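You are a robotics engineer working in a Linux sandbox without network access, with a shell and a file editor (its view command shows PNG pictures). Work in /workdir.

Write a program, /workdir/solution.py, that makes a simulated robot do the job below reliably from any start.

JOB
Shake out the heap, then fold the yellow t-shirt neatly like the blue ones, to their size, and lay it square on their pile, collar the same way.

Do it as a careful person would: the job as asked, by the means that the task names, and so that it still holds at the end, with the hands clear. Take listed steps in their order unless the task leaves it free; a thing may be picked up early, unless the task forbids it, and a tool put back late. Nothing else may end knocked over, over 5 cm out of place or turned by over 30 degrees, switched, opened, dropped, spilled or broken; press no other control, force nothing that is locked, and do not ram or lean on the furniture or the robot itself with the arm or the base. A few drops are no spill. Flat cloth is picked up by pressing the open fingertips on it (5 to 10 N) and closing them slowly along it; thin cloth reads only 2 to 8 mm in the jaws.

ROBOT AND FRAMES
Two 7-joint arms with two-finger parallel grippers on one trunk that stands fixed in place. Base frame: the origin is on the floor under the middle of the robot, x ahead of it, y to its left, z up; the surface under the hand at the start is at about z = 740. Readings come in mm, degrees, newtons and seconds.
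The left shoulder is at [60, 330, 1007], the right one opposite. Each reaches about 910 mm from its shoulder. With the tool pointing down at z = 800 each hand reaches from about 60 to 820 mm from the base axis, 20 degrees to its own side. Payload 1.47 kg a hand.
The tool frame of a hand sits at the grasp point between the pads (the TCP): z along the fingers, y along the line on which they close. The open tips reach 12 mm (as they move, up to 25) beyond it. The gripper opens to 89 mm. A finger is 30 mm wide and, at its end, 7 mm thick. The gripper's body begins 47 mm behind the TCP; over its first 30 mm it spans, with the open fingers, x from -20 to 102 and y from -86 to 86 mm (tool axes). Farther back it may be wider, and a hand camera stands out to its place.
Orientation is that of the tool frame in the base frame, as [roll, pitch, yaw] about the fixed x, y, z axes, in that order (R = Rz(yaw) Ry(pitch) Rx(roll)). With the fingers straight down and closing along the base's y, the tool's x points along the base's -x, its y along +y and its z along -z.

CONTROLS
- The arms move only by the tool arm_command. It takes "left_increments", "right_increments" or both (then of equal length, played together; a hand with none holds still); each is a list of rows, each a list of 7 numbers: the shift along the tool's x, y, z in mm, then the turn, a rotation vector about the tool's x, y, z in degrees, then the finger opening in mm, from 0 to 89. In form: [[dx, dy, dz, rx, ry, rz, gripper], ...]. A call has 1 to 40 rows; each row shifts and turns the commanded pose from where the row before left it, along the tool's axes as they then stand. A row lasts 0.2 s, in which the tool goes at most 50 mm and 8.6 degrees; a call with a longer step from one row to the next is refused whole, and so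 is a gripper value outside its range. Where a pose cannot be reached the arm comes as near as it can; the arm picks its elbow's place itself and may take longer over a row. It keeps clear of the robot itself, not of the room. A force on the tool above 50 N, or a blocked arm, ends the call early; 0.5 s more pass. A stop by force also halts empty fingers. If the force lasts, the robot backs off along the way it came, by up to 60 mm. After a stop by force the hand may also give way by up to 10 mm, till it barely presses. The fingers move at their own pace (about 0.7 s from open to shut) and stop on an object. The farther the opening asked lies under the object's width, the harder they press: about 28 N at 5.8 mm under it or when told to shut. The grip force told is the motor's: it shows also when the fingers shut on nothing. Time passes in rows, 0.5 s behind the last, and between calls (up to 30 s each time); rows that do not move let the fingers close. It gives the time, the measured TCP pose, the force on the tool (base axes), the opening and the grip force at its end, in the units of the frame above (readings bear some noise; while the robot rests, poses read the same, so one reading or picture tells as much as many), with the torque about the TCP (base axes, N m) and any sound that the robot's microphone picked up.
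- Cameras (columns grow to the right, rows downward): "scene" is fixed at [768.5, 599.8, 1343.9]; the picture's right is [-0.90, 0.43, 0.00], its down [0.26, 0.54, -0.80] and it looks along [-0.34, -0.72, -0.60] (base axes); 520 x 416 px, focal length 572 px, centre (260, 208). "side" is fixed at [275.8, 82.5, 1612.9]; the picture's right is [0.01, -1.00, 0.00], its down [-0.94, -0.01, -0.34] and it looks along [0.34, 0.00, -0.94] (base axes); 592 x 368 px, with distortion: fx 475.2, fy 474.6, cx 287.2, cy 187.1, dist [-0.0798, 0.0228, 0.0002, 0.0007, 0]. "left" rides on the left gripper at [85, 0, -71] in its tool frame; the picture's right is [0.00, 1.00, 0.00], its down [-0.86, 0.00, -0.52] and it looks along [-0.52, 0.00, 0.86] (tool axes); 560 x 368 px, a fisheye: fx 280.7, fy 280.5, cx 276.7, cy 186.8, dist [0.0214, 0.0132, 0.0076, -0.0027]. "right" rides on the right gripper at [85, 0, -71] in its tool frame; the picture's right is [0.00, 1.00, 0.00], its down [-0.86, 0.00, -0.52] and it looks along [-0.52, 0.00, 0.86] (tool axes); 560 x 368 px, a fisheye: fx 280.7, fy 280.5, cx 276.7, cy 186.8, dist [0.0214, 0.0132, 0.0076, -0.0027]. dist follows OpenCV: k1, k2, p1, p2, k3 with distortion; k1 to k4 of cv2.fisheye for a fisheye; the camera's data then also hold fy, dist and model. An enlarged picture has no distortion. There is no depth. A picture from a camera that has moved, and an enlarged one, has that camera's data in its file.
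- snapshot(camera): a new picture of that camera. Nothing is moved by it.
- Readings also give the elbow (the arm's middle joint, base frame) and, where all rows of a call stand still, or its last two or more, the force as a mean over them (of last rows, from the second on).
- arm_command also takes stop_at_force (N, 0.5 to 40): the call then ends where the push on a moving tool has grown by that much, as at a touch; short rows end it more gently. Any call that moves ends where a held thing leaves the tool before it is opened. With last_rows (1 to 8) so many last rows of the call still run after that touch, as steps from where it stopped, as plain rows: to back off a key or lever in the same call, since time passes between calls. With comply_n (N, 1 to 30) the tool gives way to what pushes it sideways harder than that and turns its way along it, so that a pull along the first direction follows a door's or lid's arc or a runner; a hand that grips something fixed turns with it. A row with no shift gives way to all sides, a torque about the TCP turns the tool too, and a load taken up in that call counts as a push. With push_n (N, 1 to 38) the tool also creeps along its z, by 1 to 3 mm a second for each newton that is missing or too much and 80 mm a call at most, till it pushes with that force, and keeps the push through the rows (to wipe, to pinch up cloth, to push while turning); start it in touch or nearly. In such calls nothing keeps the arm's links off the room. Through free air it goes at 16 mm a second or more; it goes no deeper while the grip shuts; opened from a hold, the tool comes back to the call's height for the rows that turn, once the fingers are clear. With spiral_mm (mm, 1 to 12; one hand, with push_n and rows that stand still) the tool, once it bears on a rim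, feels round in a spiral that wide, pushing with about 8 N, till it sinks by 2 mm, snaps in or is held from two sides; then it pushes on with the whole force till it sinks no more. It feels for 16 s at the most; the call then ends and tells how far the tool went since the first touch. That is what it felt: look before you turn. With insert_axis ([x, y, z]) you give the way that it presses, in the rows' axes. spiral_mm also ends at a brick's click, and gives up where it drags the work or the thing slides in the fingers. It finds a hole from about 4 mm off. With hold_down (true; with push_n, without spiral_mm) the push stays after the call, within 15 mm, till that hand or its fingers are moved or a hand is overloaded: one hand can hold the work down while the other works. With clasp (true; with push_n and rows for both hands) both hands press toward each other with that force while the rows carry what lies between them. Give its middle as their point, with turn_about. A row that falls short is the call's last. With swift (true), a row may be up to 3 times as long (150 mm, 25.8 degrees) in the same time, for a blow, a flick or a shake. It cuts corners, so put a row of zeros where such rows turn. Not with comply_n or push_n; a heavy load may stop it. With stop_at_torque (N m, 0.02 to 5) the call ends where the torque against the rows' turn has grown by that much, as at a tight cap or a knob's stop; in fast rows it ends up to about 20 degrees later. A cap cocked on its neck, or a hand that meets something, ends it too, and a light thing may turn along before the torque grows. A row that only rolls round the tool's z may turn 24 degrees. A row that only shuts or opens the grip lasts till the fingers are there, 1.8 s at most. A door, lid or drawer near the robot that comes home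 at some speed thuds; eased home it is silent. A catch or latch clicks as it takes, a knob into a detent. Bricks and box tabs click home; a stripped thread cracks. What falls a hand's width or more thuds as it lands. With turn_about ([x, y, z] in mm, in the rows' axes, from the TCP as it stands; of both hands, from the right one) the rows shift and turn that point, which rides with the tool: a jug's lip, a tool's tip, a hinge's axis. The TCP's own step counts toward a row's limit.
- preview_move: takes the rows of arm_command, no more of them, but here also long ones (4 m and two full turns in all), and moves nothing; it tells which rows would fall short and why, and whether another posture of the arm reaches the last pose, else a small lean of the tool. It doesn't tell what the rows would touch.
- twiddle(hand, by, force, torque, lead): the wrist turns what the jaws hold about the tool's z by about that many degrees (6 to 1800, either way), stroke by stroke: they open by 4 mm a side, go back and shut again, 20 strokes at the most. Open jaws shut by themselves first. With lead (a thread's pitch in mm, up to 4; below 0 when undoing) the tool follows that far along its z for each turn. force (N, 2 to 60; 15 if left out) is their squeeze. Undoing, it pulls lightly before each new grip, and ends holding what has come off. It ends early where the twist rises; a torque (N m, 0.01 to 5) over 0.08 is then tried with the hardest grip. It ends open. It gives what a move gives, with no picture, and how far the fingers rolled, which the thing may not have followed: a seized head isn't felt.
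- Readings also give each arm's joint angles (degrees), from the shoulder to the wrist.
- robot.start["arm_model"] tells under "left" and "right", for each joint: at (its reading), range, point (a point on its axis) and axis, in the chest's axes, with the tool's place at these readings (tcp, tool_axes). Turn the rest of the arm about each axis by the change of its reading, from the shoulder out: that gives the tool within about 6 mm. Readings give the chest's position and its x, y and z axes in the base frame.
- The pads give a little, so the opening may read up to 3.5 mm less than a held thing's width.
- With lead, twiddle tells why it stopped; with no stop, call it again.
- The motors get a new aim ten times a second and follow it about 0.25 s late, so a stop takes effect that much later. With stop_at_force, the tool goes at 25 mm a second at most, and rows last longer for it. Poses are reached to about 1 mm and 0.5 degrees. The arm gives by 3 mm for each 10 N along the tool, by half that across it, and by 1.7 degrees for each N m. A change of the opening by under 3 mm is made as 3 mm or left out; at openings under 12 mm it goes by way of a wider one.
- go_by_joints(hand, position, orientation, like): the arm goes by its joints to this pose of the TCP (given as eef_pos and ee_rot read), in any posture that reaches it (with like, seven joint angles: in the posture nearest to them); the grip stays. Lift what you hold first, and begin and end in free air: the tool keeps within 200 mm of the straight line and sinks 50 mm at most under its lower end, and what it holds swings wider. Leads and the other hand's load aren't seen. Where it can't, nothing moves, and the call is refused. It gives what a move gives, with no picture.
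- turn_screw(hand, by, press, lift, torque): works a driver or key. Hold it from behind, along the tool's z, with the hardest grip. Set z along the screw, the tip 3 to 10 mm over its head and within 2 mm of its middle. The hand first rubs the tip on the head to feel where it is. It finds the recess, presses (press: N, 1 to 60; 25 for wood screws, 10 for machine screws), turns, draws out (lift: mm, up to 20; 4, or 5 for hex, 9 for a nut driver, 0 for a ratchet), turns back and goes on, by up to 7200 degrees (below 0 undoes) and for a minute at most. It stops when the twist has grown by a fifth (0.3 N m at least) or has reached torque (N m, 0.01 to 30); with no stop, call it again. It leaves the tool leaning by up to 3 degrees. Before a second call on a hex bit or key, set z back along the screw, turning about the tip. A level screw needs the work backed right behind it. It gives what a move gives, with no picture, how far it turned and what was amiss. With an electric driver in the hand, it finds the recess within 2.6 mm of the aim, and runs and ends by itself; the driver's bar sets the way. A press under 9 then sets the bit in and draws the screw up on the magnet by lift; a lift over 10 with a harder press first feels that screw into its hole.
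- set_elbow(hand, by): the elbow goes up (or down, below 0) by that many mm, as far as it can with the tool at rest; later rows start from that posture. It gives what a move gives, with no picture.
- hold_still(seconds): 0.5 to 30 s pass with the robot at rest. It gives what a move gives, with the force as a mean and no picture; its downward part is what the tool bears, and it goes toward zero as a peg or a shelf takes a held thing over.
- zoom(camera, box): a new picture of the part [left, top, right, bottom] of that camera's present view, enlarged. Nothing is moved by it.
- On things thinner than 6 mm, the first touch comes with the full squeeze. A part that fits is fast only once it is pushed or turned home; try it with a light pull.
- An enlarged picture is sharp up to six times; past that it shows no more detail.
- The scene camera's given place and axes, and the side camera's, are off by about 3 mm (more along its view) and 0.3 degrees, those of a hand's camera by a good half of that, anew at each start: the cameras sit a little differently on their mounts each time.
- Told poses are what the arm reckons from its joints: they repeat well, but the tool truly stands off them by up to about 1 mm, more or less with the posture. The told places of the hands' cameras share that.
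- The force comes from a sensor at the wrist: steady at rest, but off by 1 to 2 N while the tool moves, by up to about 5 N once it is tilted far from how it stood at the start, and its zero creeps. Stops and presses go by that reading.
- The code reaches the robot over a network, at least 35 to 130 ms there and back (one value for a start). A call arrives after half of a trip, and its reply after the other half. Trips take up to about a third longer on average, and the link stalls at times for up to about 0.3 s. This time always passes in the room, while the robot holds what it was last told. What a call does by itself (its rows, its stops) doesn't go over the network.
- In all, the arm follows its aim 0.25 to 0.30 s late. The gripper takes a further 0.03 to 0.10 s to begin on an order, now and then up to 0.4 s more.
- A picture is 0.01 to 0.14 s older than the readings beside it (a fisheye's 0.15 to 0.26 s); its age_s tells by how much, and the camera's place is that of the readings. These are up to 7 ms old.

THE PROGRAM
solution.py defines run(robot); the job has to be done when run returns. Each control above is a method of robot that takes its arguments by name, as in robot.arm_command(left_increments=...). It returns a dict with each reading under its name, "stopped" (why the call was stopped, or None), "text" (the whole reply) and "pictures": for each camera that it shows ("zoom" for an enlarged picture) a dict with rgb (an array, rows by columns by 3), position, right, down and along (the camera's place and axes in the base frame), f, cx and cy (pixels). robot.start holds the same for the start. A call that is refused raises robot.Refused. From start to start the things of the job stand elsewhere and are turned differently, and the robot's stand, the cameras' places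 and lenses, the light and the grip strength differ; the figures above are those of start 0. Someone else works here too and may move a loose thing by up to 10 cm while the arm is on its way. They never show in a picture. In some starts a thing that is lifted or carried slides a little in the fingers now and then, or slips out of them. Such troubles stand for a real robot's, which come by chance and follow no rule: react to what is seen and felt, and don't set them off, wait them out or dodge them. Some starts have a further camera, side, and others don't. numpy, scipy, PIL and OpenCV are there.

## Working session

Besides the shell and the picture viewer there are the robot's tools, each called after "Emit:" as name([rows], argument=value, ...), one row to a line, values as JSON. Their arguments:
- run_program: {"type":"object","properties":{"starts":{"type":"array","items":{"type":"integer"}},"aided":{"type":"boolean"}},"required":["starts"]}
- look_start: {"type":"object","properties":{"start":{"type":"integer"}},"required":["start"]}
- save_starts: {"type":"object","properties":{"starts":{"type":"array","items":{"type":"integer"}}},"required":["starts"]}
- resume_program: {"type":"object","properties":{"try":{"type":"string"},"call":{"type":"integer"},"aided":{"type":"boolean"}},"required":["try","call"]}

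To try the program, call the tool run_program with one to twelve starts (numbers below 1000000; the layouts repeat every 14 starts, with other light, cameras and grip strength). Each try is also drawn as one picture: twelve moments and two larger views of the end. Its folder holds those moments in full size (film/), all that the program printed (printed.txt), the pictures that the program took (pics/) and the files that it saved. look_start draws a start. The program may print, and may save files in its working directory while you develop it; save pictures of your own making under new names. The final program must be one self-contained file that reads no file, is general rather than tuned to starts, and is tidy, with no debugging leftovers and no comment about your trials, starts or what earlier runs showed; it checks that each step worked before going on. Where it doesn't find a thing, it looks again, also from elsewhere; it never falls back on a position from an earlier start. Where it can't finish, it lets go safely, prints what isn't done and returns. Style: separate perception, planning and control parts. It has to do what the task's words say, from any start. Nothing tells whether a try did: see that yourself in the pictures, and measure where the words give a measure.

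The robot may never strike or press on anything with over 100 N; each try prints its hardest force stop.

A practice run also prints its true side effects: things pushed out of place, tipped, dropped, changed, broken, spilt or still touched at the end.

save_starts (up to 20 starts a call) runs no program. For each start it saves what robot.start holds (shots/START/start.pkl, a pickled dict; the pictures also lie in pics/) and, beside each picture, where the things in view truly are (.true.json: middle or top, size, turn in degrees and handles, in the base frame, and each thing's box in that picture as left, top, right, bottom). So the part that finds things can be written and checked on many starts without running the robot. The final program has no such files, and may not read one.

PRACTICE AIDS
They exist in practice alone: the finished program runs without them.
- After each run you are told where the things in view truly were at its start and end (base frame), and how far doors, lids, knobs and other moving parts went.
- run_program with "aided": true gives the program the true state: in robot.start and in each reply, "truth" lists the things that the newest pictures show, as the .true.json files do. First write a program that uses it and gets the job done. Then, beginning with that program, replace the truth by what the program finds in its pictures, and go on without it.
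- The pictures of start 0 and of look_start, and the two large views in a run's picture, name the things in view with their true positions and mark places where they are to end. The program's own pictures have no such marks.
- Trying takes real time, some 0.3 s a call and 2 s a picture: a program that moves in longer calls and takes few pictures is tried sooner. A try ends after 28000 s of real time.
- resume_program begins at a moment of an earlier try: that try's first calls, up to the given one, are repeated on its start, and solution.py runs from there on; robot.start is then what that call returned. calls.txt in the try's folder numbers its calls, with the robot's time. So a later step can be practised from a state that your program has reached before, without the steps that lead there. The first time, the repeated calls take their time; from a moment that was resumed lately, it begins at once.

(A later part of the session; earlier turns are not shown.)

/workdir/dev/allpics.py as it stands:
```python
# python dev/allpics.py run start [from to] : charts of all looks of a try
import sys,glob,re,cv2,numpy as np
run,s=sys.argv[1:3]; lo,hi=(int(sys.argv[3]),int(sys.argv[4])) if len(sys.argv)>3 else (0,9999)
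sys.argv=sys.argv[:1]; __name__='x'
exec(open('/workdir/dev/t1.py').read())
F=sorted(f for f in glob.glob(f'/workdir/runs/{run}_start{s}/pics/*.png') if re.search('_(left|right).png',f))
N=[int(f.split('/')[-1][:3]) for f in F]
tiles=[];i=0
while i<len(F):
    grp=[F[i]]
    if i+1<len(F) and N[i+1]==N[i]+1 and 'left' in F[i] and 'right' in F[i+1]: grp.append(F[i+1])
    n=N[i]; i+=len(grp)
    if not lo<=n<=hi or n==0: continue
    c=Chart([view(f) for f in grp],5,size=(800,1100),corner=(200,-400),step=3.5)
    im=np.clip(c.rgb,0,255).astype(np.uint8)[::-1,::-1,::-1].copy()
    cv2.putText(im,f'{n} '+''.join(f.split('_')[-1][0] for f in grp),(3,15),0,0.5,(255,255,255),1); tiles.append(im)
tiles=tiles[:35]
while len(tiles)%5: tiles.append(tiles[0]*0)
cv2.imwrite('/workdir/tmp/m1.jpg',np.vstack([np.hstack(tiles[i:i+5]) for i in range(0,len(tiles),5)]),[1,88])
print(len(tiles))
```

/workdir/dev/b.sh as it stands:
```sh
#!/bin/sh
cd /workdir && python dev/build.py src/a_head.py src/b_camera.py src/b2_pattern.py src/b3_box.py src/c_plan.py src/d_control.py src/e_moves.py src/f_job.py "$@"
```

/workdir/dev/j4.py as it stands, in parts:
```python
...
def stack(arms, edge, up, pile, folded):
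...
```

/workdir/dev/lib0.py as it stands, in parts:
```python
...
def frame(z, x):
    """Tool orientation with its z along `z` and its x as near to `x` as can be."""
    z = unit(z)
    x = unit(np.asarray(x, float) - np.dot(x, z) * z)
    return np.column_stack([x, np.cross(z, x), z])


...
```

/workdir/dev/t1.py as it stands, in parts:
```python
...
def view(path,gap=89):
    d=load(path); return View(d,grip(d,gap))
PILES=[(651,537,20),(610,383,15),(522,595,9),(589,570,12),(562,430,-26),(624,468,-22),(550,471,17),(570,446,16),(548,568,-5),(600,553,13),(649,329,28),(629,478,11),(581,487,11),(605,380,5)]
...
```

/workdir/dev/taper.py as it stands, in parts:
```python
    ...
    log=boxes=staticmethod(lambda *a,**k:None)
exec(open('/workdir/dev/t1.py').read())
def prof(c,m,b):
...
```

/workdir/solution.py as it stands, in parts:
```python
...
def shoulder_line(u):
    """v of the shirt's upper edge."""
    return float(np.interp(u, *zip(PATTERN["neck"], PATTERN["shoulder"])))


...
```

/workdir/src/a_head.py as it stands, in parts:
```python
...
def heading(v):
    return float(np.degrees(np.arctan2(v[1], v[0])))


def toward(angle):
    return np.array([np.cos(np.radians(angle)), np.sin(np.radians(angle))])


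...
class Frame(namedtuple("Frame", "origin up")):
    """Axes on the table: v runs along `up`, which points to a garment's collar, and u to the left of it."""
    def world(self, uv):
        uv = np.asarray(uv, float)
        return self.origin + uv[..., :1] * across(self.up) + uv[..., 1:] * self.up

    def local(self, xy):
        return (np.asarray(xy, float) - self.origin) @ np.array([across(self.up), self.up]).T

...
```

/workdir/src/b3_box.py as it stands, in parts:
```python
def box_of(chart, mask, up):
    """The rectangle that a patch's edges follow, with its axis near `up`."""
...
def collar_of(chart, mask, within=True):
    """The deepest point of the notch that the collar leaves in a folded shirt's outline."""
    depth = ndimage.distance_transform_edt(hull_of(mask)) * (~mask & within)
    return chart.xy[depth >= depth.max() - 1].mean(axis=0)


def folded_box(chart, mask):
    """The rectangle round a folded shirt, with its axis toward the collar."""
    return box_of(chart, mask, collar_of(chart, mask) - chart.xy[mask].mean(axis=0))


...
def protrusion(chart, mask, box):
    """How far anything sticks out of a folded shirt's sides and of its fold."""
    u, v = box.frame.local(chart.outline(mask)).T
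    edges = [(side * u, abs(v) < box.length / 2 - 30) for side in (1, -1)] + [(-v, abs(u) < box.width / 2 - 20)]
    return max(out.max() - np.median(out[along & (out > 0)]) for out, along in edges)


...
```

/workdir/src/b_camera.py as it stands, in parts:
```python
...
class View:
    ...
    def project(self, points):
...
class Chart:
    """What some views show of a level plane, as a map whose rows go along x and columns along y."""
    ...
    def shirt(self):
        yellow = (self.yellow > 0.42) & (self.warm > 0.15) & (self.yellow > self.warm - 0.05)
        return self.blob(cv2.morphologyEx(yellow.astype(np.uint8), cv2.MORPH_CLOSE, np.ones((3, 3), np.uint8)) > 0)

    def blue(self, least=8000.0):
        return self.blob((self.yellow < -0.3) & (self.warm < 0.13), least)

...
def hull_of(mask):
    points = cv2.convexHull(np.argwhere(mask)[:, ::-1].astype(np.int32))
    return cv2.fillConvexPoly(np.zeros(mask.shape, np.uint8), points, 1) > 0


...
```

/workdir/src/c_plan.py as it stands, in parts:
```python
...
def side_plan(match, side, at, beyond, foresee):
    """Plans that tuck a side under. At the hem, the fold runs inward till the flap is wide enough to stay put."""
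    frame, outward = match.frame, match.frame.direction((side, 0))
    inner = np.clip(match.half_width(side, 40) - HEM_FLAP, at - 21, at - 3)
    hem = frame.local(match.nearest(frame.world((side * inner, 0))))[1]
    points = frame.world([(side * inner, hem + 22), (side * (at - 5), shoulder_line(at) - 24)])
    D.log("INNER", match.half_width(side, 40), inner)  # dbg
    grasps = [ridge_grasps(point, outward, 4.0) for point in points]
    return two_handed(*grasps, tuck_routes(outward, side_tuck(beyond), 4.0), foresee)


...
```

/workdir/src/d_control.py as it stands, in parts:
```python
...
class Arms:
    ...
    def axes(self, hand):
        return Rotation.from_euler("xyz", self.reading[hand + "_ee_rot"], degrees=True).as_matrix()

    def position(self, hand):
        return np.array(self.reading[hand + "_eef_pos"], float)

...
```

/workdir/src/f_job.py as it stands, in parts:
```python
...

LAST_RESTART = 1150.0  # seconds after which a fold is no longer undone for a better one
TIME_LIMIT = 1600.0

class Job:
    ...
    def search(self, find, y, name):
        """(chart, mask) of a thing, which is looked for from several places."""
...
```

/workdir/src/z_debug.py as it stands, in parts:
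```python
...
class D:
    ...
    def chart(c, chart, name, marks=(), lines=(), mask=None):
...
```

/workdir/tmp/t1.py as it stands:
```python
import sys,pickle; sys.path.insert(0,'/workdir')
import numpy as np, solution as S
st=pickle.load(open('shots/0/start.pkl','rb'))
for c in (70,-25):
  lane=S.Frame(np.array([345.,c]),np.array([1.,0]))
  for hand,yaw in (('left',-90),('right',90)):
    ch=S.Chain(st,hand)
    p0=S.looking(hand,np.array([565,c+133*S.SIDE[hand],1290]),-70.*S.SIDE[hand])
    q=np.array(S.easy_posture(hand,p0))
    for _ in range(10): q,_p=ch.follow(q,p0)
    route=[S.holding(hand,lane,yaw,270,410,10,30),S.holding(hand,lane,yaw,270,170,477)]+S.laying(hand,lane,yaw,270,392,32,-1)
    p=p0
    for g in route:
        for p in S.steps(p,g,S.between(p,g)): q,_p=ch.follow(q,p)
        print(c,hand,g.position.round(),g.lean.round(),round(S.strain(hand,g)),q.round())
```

View /workdir/tmp/m1.jpg

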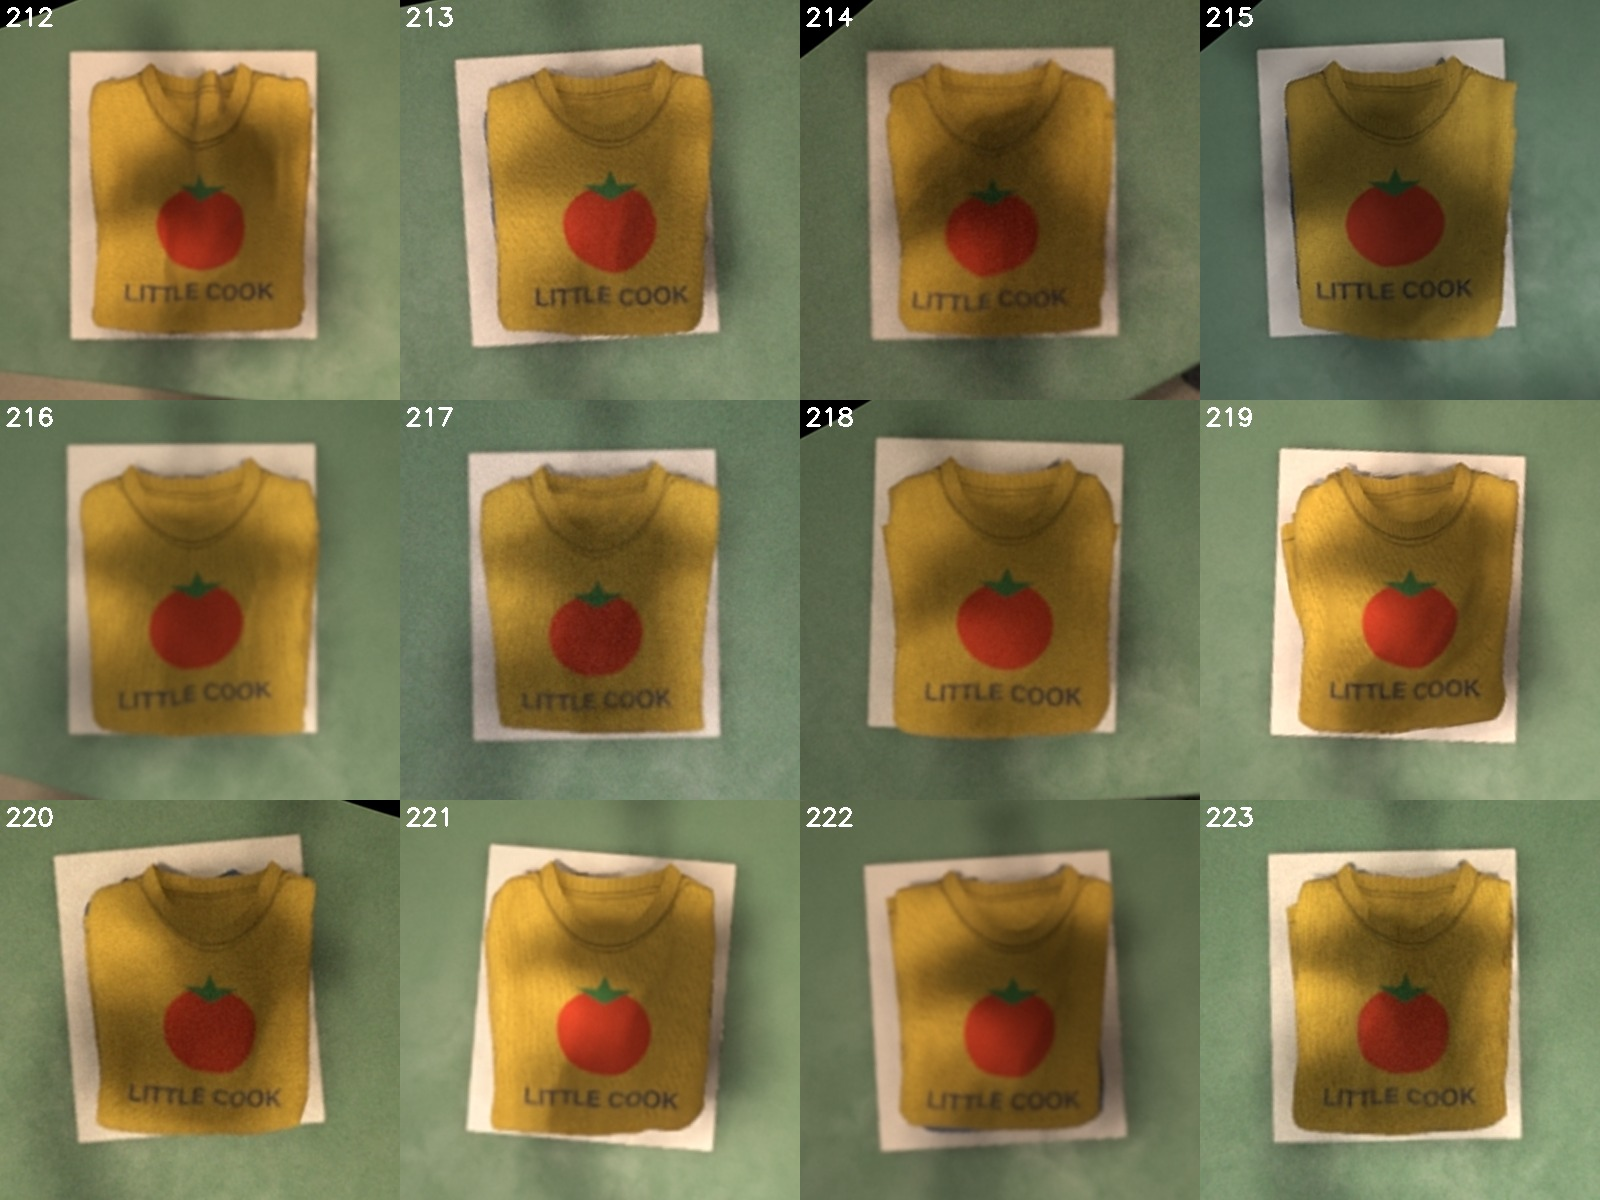

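```bash
cd /workdir; cat > dev/rejects.py <<'E'
# python dev/rejects.py run starts : every look_down at a folded packet, with its measures
import sys,glob,re,cv2,numpy as np
run,starts=sys.argv[1],sys.argv[2:]
sys.argv=sys.argv[:1]; __name__='x'
class D:
    log=boxes=staticmethod(lambda *a,**k:None)
exec(open('/workdir/dev/t1.py').read())
tiles=[]
for s in starts:
    F=sorted(f for f in glob.glob(f'/workdir/runs/{run}_start{s}/pics/*.png') if re.search('_(left|right).png',f))
    N=[int(f.split('/')[-1][:3]) for f in F]
    for i,f in enumerate(F):
        if 'left' not in f or (i+1<len(F) and N[i+1]==N[i]+1 and 'right' in F[i+1]): continue
        v=view(f); h=v.position[2]-740
        if not (400<h<440 or 465<h<486) or v.axes[2][2]>-0.9: continue
        z=64 if h>450 else 14
        c=Chart([v],z); m=c.shirt()
        if m is None or np.linalg.norm(c.xy[m].mean(0)-v.position[:2])>90 or not 30000<m.sum()*4<52000: continue
        b=folded_box(c,m)
        col=b.frame.local(collar_of(c,m,b.frame.local(c.xy)[...,1]>b.length/2-24))
        t=f'{s}/{N[i]} {b.width:.0f}x{b.length:.0f} o{protrusion(c,m,b):.0f} f{m.sum()*4/b.width/b.length:.2f} c{col[0]:.0f}'
        print(t,b.frame.origin.round(),round(heading(b.frame.up),1),z)
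        g=np.arange(-160,160,1.25); uv=np.stack(np.meshgrid(-g,-g),-1); xy=b.frame.world(uv)
        p=v.project(np.concatenate([xy,np.full(xy.shape[:2]+(1,),740.+z)],-1)).astype(np.float32)
        im=cv2.remap(v.rgb,p,None,cv2.INTER_CUBIC)[:,:,::-1].copy()
        cv2.putText(im,t,(2,14),0,0.45,(255,255,255),1); tiles.append(im)
while len(tiles)%7: tiles.append(tiles[0]*0)
cv2.imwrite('/workdir/tmp/m1.jpg',np.vstack([np.hstack(tiles[i:i+7]) for i in range(0,len(tiles),7)]),[1,90])
E
python dev/rejects.py 026 214 215 217 218
```

```text
214/147 187x228 o12 f0.88 c11 [545.  -8.] 178.2 14
214/264 179x220 o3 f0.95 c5 [546. -19.] 179.7 14
214/275 171x222 o3 f0.95 c15 [553. -22.] -33.8 14
214/287 222x174 o7 f0.95 c-18 [830. 298.] -115.0 14
214/307 214x257 o9 f0.91 c4 [557. 430.] -28.4 14
214/310 186x224 o7 f0.91 c3 [560. 431.] -28.0 64
215/147 196x220 o2 f0.94 c0 [584. -34.] 0.1 14
215/167 195x223 o3 f0.94 c-3 [827. 384.] -22.2 14
215/198 204x222 o10 f0.89 c-19 [611. 465.] -29.8 64
215/361 191x217 o10 f0.91 c-13 [589.  26.] 1.2 14
215/380 191x218 o12 f0.91 c-8 [830. 381.] -21.4 14
215/390 191x218 o11 f0.91 c-8 [830. 381.] -21.5 14
215/580 193x225 o17 f0.88 c-11 [587.  20.] 2.2 14
215/741 189x227 o6 f0.91 c6 [581.  14.] 2.3 14
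215/759 187x229 o6 f0.93 c3 [833. 381.] -22.1 14
215/778 215x262 o8 f0.91 c7 [540. 495.] -26.1 14
215/785 215x263 o9 f0.91 c7 [600. 471.] -25.3 14
215/788 189x232 o8 f0.90 c5 [605. 472.] -25.3 64
217/147 190x222 o4 f0.91 c19 [551. -21.] 179.9 14
217/277 187x218 o5 f0.93 c-1 [549.  14.] -175.0 14
217/289 187x220 o5 f0.93 c0 [559.  16.] 20.8 14
217/308 186x222 o5 f0.94 c-4 [815. 512.] 19.0 14
217/327 216x250 o9 f0.92 c-3 [525. 428.] 9.3 14
217/335 216x249 o9 f0.92 c-12 [576. 438.] 8.1 14
217/338 190x218 o8 f0.93 c-3 [580. 441.] 7.9 64
217/348 216x248 o10 f0.93 c-1 [579. 437.] 7.7 14
217/488 192x222 o5 f0.92 c-3 [548. -13.] -179.2 14
217/499 196x222 o5 f0.90 c-0 [556. -11.] 18.7 14
217/518 196x223 o10 f0.90 c-5 [816. 503.] 15.7 14
217/536 224x249 o13 f0.89 c4 [522. 431.] 12.3 14
217/544 224x250 o13 f0.89 c3 [578. 443.] 12.3 14
217/547 197x218 o11 f0.90 c4 [580. 445.] 12.1 64
218/175 192x220 o8 f0.90 c-21 [578.  18.] 0.3 14
218/343 189x225 o7 f0.93 c-4 [586.  15.] -0.4 14
218/362 191x229 o7 f0.92 c-0 [798. 549.] -3.9 14
218/381 218x260 o10 f0.91 c-1 [487. 578.] -4.7 14
218/388 218x261 o9 f0.91 c-4 [528. 575.] -3.8 14
218/391 190x228 o8 f0.92 c-4 [532. 576.] -4.0 64
```

View /workdir/tmp/m1.jpg

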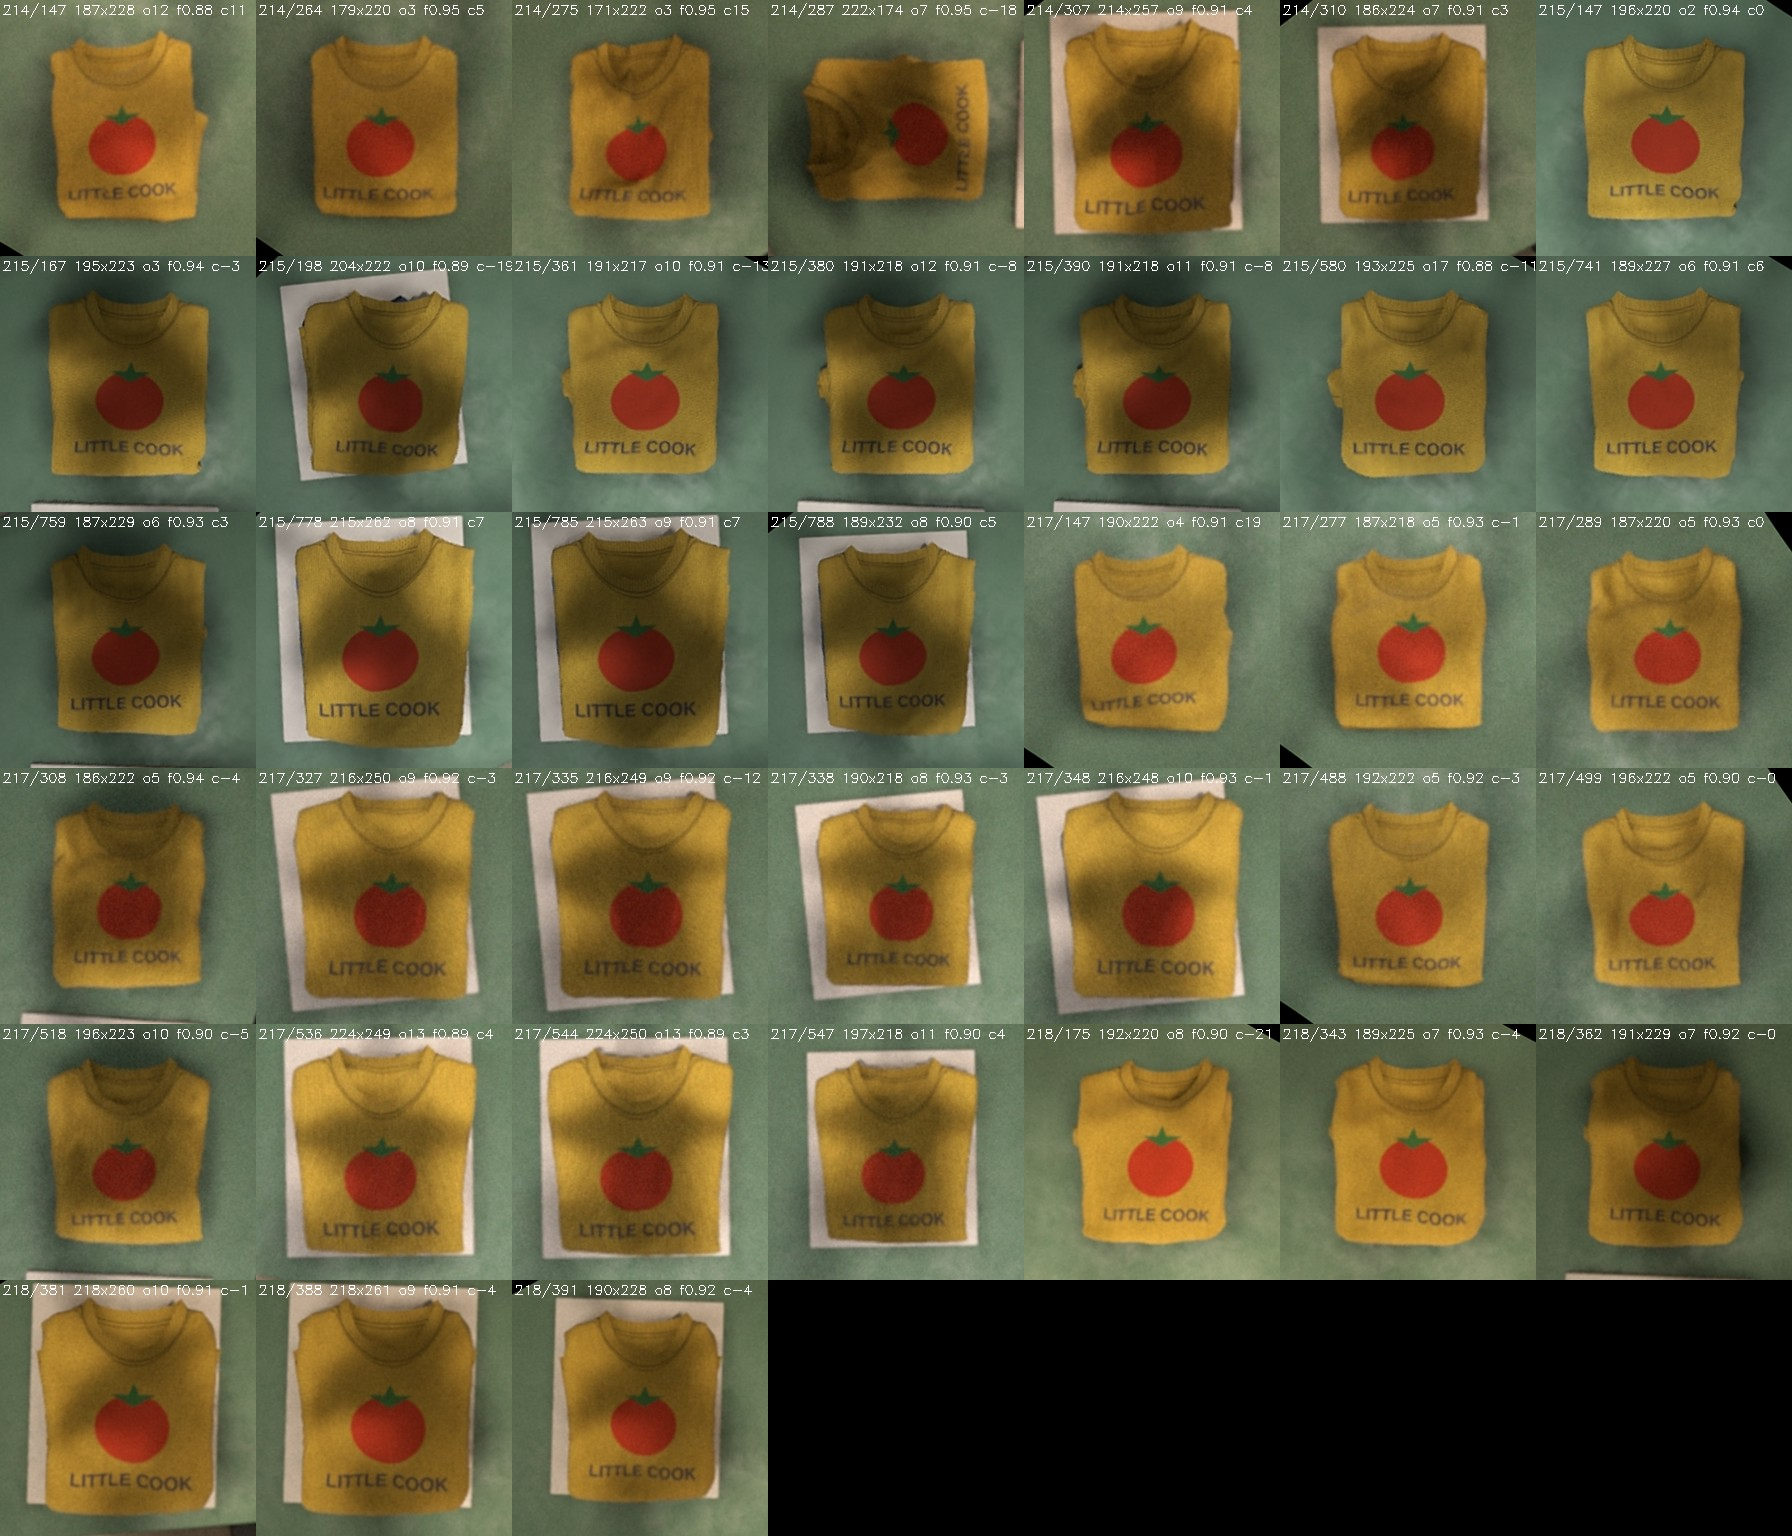

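```bash
cd /workdir; cat > dev/seq.py <<'E'
# python dev/seq.py run start:lastpic ... : the surveys before a packet look
import sys,glob,re,cv2,numpy as np
run,items=sys.argv[1],sys.argv[2:]
sys.argv=sys.argv[:1]; __name__='x'
exec(open('/workdir/dev/t1.py').read())
rows=[]
for it in items:
    s,last=it.split(':')
    F=sorted(f for f in glob.glob(f'/workdir/runs/{run}_start{s}/pics/*.png') if re.search('_(left|right).png',f))
    N=[int(f.split('/')[-1][:3]) for f in F]
    P=[(F[i],F[i+1]) for i in range(len(F)-1) if N[i+1]==N[i]+1 and 'left' in F[i] and 'right' in F[i+1] and N[i]<int(last)][-4:]
    t=[]
    for p in P:
        c=Chart([view(f) for f in p],8,size=(500,600),corner=(310,-290),step=1.4)
        im=np.clip(c.rgb*1.2,0,255).astype(np.uint8)[::-1,::-1,::-1].copy(); cv2.putText(im,it,(3,15),0,0.5,(255,255,255),1); t.append(im)
    rows.append(np.hstack(t))
cv2.imwrite('/workdir/tmp/m1.jpg',np.vstack(rows),[1,90])
E
python dev/seq.py 026 214:147 215:361 215:580 218:175
```

```text
(no output)
```

View /workdir/tmp/m1.jpg

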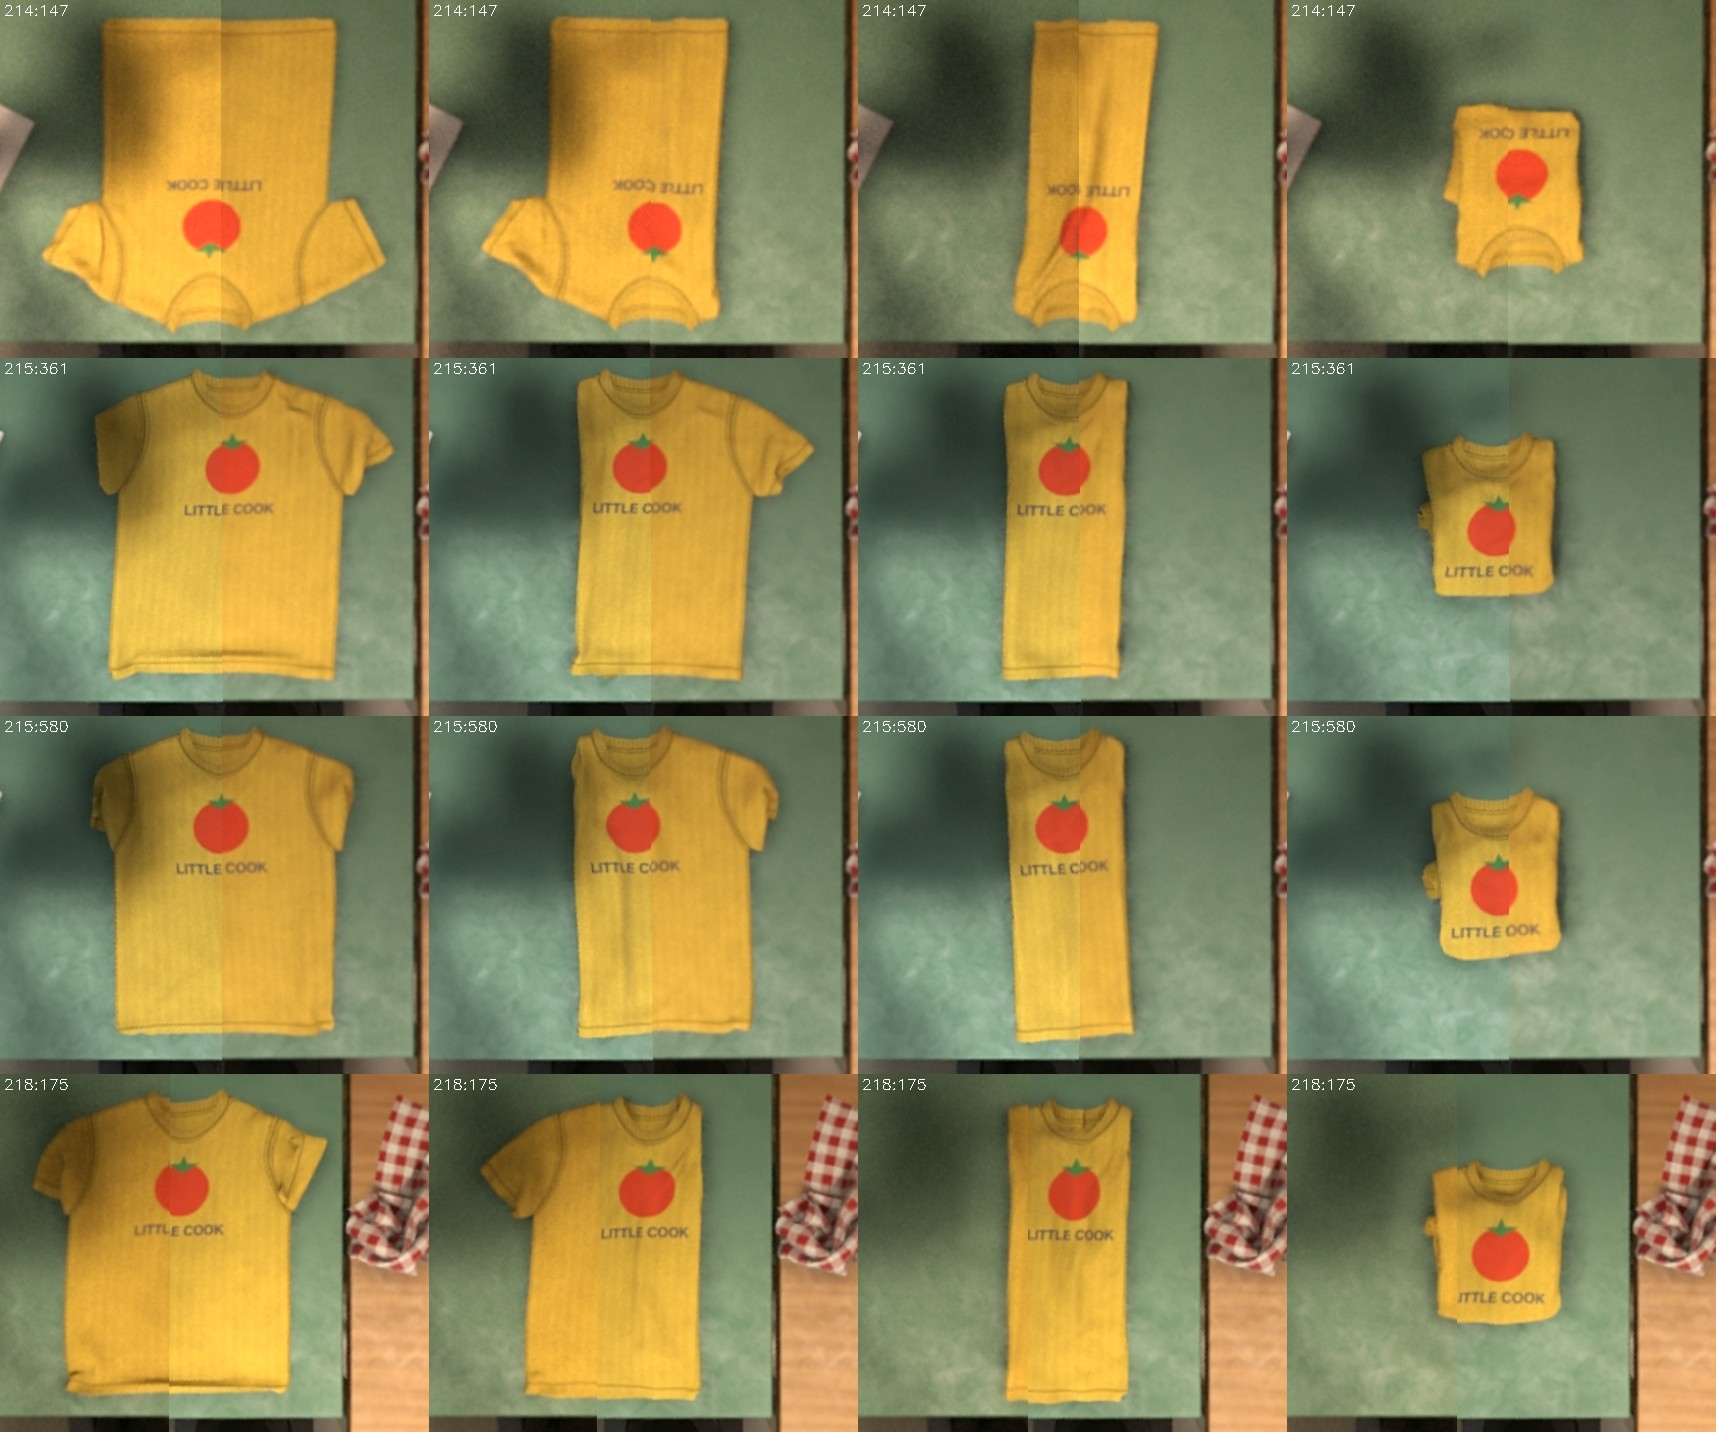

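```bash
cd /workdir; cat > dev/firsts.py <<'E'
# python dev/firsts.py run:start ... : first look at each folded packet, in base orientation
import sys,glob,re,cv2,numpy as np
items=sys.argv[1:]
sys.argv=sys.argv[:1]; __name__='x'
class D:
    log=boxes=staticmethod(lambda *a,**k:None)
exec(open('/workdir/dev/t1.py').read())
def firsts(run,s):
    F=sorted(f for f in glob.glob(f'/workdir/runs/{run}_start{s}/pics/*.png') if re.search('_(left|right).png',f))
    N=[int(f.split('/')[-1][:3]) for f in F]
    for i,f in enumerate(F):
        if 'left' not in f or i<6 or (i+1<len(F) and N[i+1]==N[i]+1 and 'right' in F[i+1]): continue
        if not ('right' in F[i-1] and N[i-2]+1==N[i-1] and N[i]-N[i-1]<8): continue
        v=view(f); h=v.position[2]-740
        if not 400<h<440: continue
        c=Chart([v],14); m=c.shirt()
        if m is None or abs(v.position[1])>200 or not 30000<m.sum()*4<52000: continue
        yield N[i],v,c,m
tiles=[]
for it in items:
    run,s=it.split(':')
    for n,v,c,m in firsts(run,s):
        up=np.array([1.,0]); b=box_of(c,m,up)
        hm=hull_of(m)&~m; 
        if b.frame.local(collar_of(c,m))[1]<0 and abs(b.frame.local(collar_of(c,m))[0])<45: b=box_of(c,m,-up)
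        col=b.frame.local(collar_of(c,m,b.frame.local(c.xy)[...,1]>b.length/2-24))
        t=f'{s}/{n} {b.width:.0f}x{b.length:.0f} o{protrusion(c,m,b):.0f} f{m.sum()*4/b.width/b.length:.2f} c{col[0]:.0f}'
        g=np.arange(-140,140,1.25); uv=np.stack(np.meshgrid(-g,-g),-1); xy=Frame(b.frame.origin,up).world(uv)
        p=v.project(np.concatenate([xy,np.full(xy.shape[:2]+(1,),754.)],-1)).astype(np.float32)
        im=cv2.remap(v.rgb,p,None,cv2.INTER_CUBIC)[:,:,::-1].copy()
        cv2.putText(im,t,(2,12),0,0.4,(255,255,255),1); tiles.append(im)
while len(tiles)%8: tiles.append(tiles[0]*0)
cv2.imwrite('/workdir/tmp/m1.jpg',np.vstack([np.hstack(tiles[i:i+8]) for i in range(0,len(tiles),8)]),[1,90])
E
python dev/firsts.py $(for s in $(seq 200 211); do echo 025:$s; done) $(for s in $(seq 212 223); do echo 026:$s; done)
```

```text
(no output)
```

View /workdir/tmp/m1.jpg

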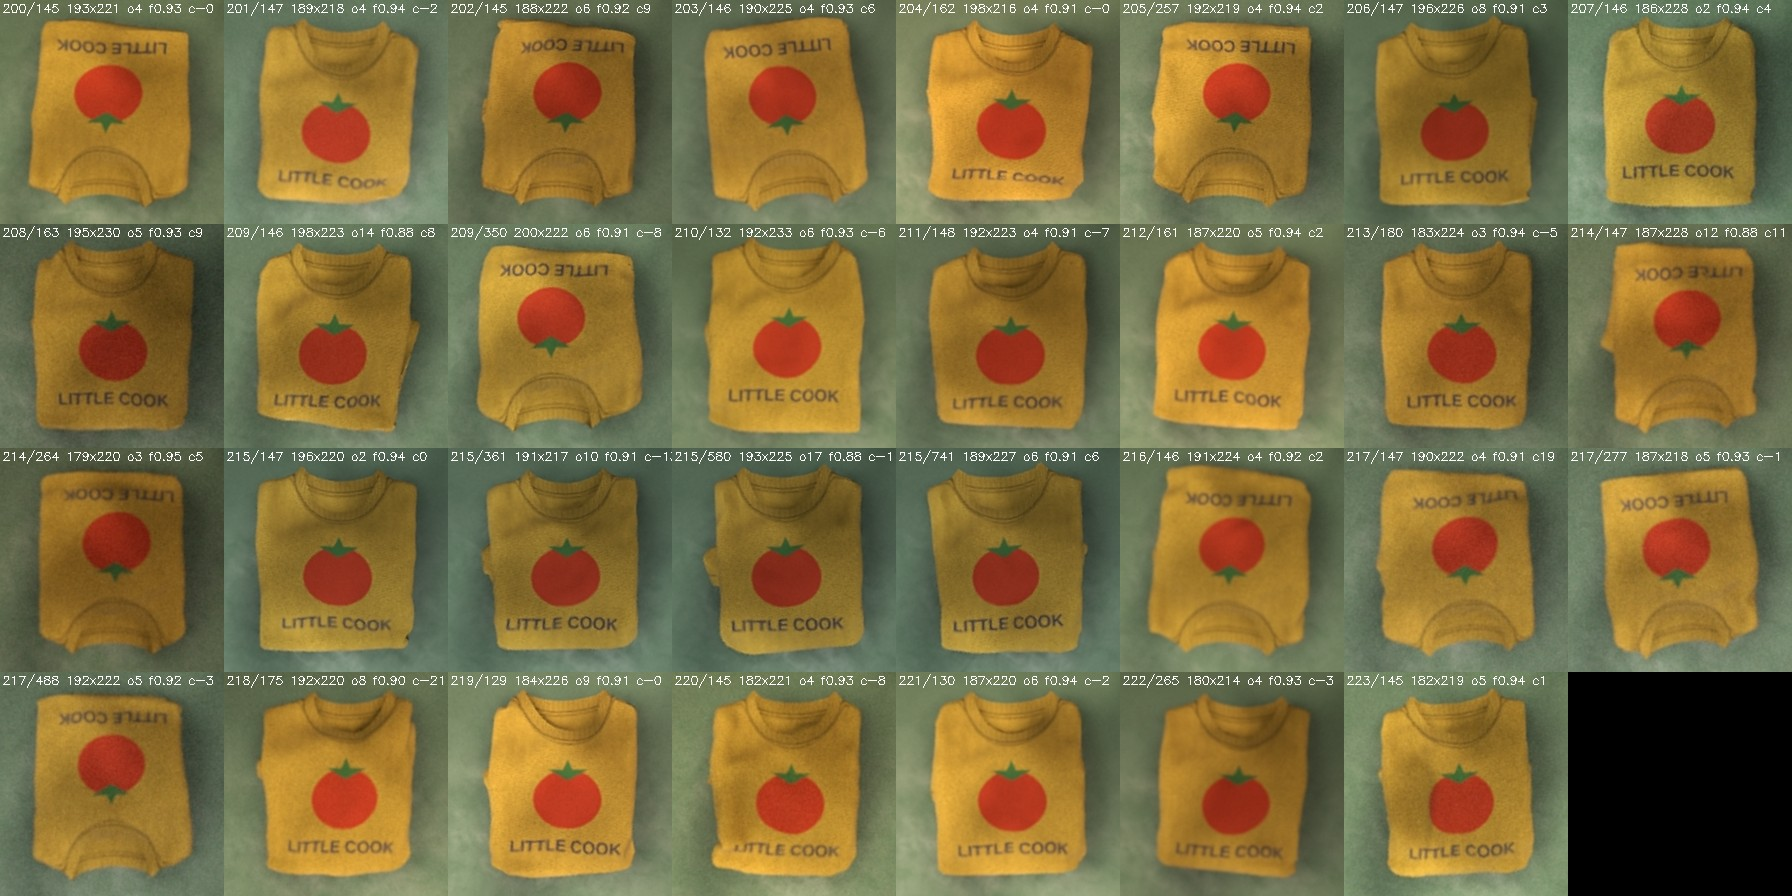

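```bash
cd /workdir; cat > dev/collar.py <<'E'
import sys,glob,re,cv2,numpy as np
sys.argv=sys.argv[:1]; __name__='x'
class D:
    log=boxes=staticmethod(lambda *a,**k:None)
exec(open('/workdir/dev/t1.py').read())
def collar2(chart, mask, within=True):
    depth = ndimage.distance_transform_edt(hull_of(mask)) * (~mask & within)
    labels, _ = ndimage.label(depth > 0.4 * depth.max())
    return chart.xy[labels == labels.flat[np.argmax(depth)]].mean(axis=0)
A=[];B=[]
for run,ss in (('025',range(200,212)),('026',range(212,224))):
  for s in ss:
    F=sorted(f for f in glob.glob(f'/workdir/runs/{run}_start{s}/pics/*.png') if re.search('_(left|right).png',f))
    N=[int(f.split('/')[-1][:3]) for f in F]; o=[]
    for i,f in enumerate(F):
        if 'left' not in f or (i+1<len(F) and N[i+1]==N[i]+1 and 'right' in F[i+1]): continue
        v=view(f); h=v.position[2]-740
        if not (400<h<440 or 465<h<486) or v.axes[2][2]>-0.9: continue
        z=64 if h>450 else 14
        c=Chart([v],34); m=c.blue()
        if m is not None and np.linalg.norm(c.xy[m].mean(0)-v.position[:2])<90 and m.sum()*4>30000:
            b=box_of(c,m,toward(PILES[s%14][2])); B.append([*b.frame.local(collar_of(c,m)),*b.frame.local(collar2(c,m))])
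        c=Chart([v],z); m=c.shirt()
        if m is None or np.linalg.norm(c.xy[m].mean(0)-v.position[:2])>90 or not 30000<m.sum()*4<45000: continue
        red=c.xy[m&(c.warm>0.95)]
        b=folded_box(c,m)
        if b.width>b.length: continue
        w=b.frame.local(c.xy)[...,1]>b.length/2-24
        a=[b.frame.local(g(c,m,w))[0] for g in (collar_of,collar2)]; A.append(a); o.append(f'{N[i]}:{a[0]:.0f}/{a[1]:.0f}')
    print(s,*o)
print(np.std(A,0),np.abs(A).max(0)); B=np.array(B); print(len(B),B.mean(0),B.min(0),B.max(0))
E
python dev/collar.py; python dev/allpics.py 026 215 575 745
```

```text
200 145:-0/-0 158:-2/-0 170:-1/-1 193:0/0
201 147:-2/-1 167:3/1 198:1/-1
202 145:9/8 157:7/7 178:2/3 209:7/6
203 146:6/4 158:6/5 178:4/3 209:-3/3
204 162:-0/0 182:0/-0 213:-6/-5
205 257:2/3 268:1/0 288:-1/-1 317:-1/2
206 147:3/2 159:1/1 179:2/3 210:3/2
207 146:4/-2 166:-4/-6 197:-6/-5
208 163:9/8 183:4/4 214:2/2
209 146:8/7 350:-8/-9 362:-10/-11 381:-15/-13 410:-16/-15
210 132:-6/-6 153:-6/-8 184:-9/-10
211 148:-7/-6 168:-9/-8 199:-8/-9
212 161:2/0 181:4/2 212:8/14
213 180:-5/-3 200:0/-1 230:-1/-2
214 147:11/9 264:5/4 275:15/12 310:3/3
215 147:0/-4 167:-3/-3 198:-19/-14 361:-13/-11 380:-8/-8 390:-8/-9 580:-11/-8 741:6/7 759:3/4 788:5/8
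216 146:2/5 158:4/6 178:0/3 209:6/8
217 147:19/17 277:-1/-1 289:0/-1 308:-4/-6 338:-3/-7 488:-3/-1 499:-0/-0 518:-5/-4 547:4/4
218 175:-21/-19 343:-4/-5 362:-0/-5 391:-4/-7
219 129:-0/-1 150:-0/-1
220 145:-8/-8 157:-9/-8 177:-7/-7 208:-9/-12
221 130:-2/-4 150:-2/-3 181:-6/-6
222 265:-3/-3 285:3/-1 314:-7/-6
223 145:1/1 166:-1/-1 197:-5/-6
[6.59509149 6.42151643] [20.70028514 19.44826522]
139 [  0.84098673 102.27782047   1.52865692 104.89839808] [ -4.59809672 100.93683539  -1.50422999 103.65384009] [  4.98330662 105.30547273   4.84414314 108.02862725]
20
```

View /workdir/tmp/m1.jpg

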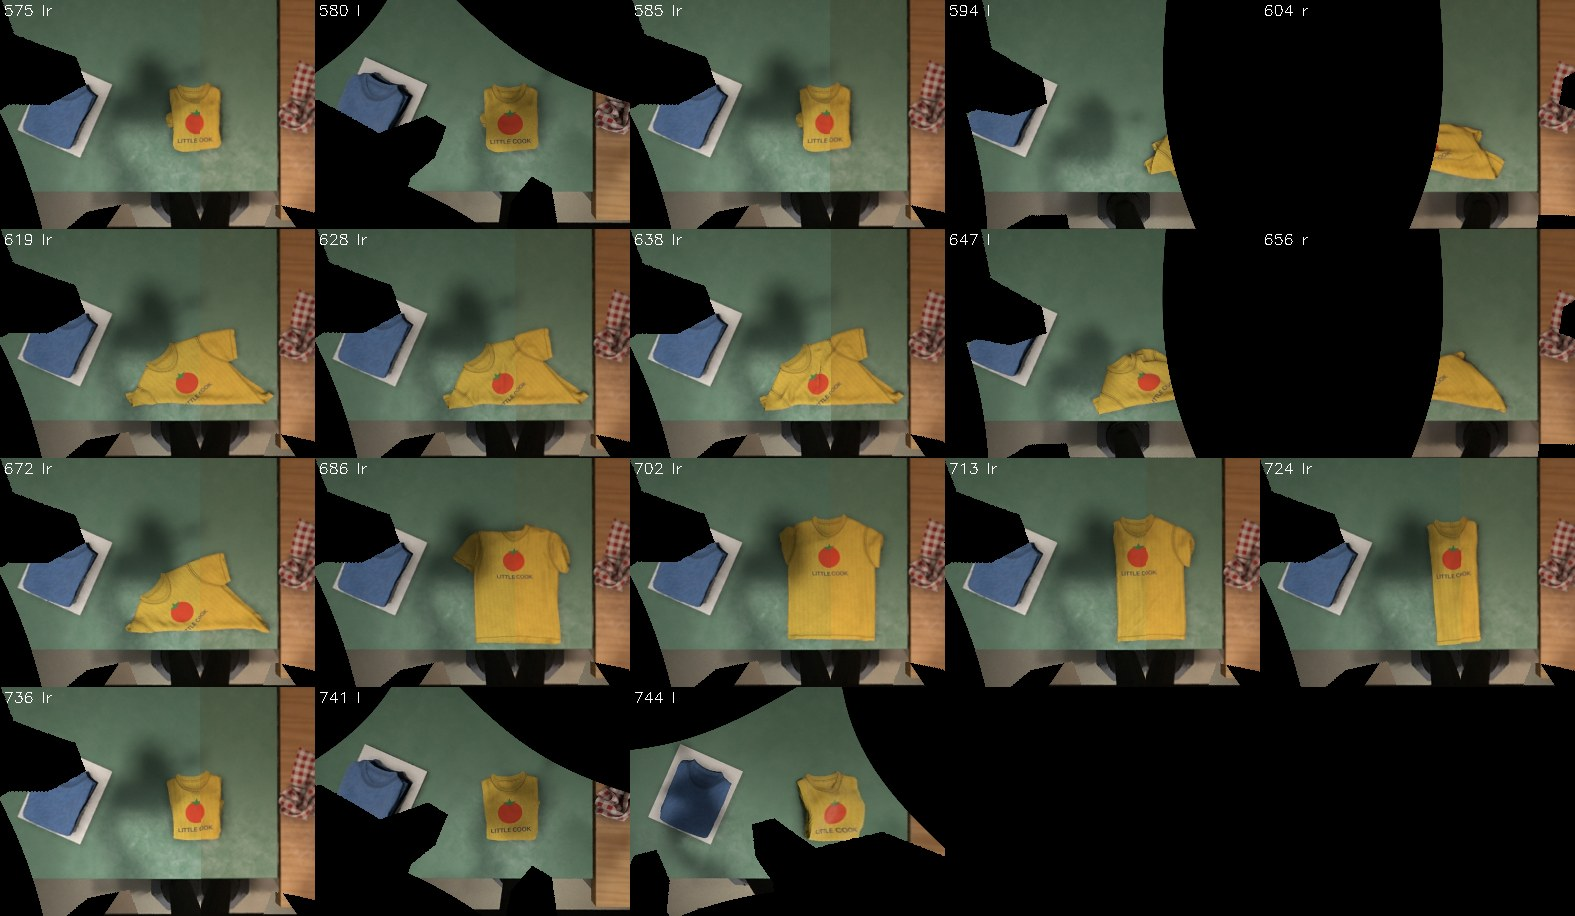

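```bash
cd /workdir; python - <<'E'
p='src/c_plan.py'; s=open(p).read()
a='(side * (at - 5), shoulder_line(at) - 24)'; assert s.count(a)==1
open(p,'w').write(s.replace(a,'(side * (at - 3), shoulder_line(at) - 24)'))
p='src/f_job.py'; s=open(p).read()
s=s.replace('LAST_RESTART = 1150.0','LAST_RESTART = 1400.0').replace('TIME_LIMIT = 1600.0','TIME_LIMIT = 1850.0')
open(p,'w').write(s)
E
sh dev/b.sh -final; diff solution.py old/final_v1.py; timeout 500 python dev/mock.py "[7]" 2>&1 | grep -v reach | tail; cp solution.py old/final_v3.py
```

```text
868c868
<     points = frame.world([(side * inner, hem + 22), (side * (at - 3), shoulder_line(at) - 24)])
---
>     points = frame.world([(side * inner, hem + 22), (side * (at - 1), shoulder_line(at) - 24)])
1341,1342c1341,1342
< LAST_RESTART = 1400.0  # seconds after which a fold is no longer undone for a better one
< TIME_LIMIT = 1850.0
---
> LAST_RESTART = 1150.0  # seconds after which a fold is no longer undone for a better one
> TIME_LIMIT = 1600.0
== layout 7 class 2
The yellow t-shirt lies folded on the pile.
t 244.2 cpu 14
```

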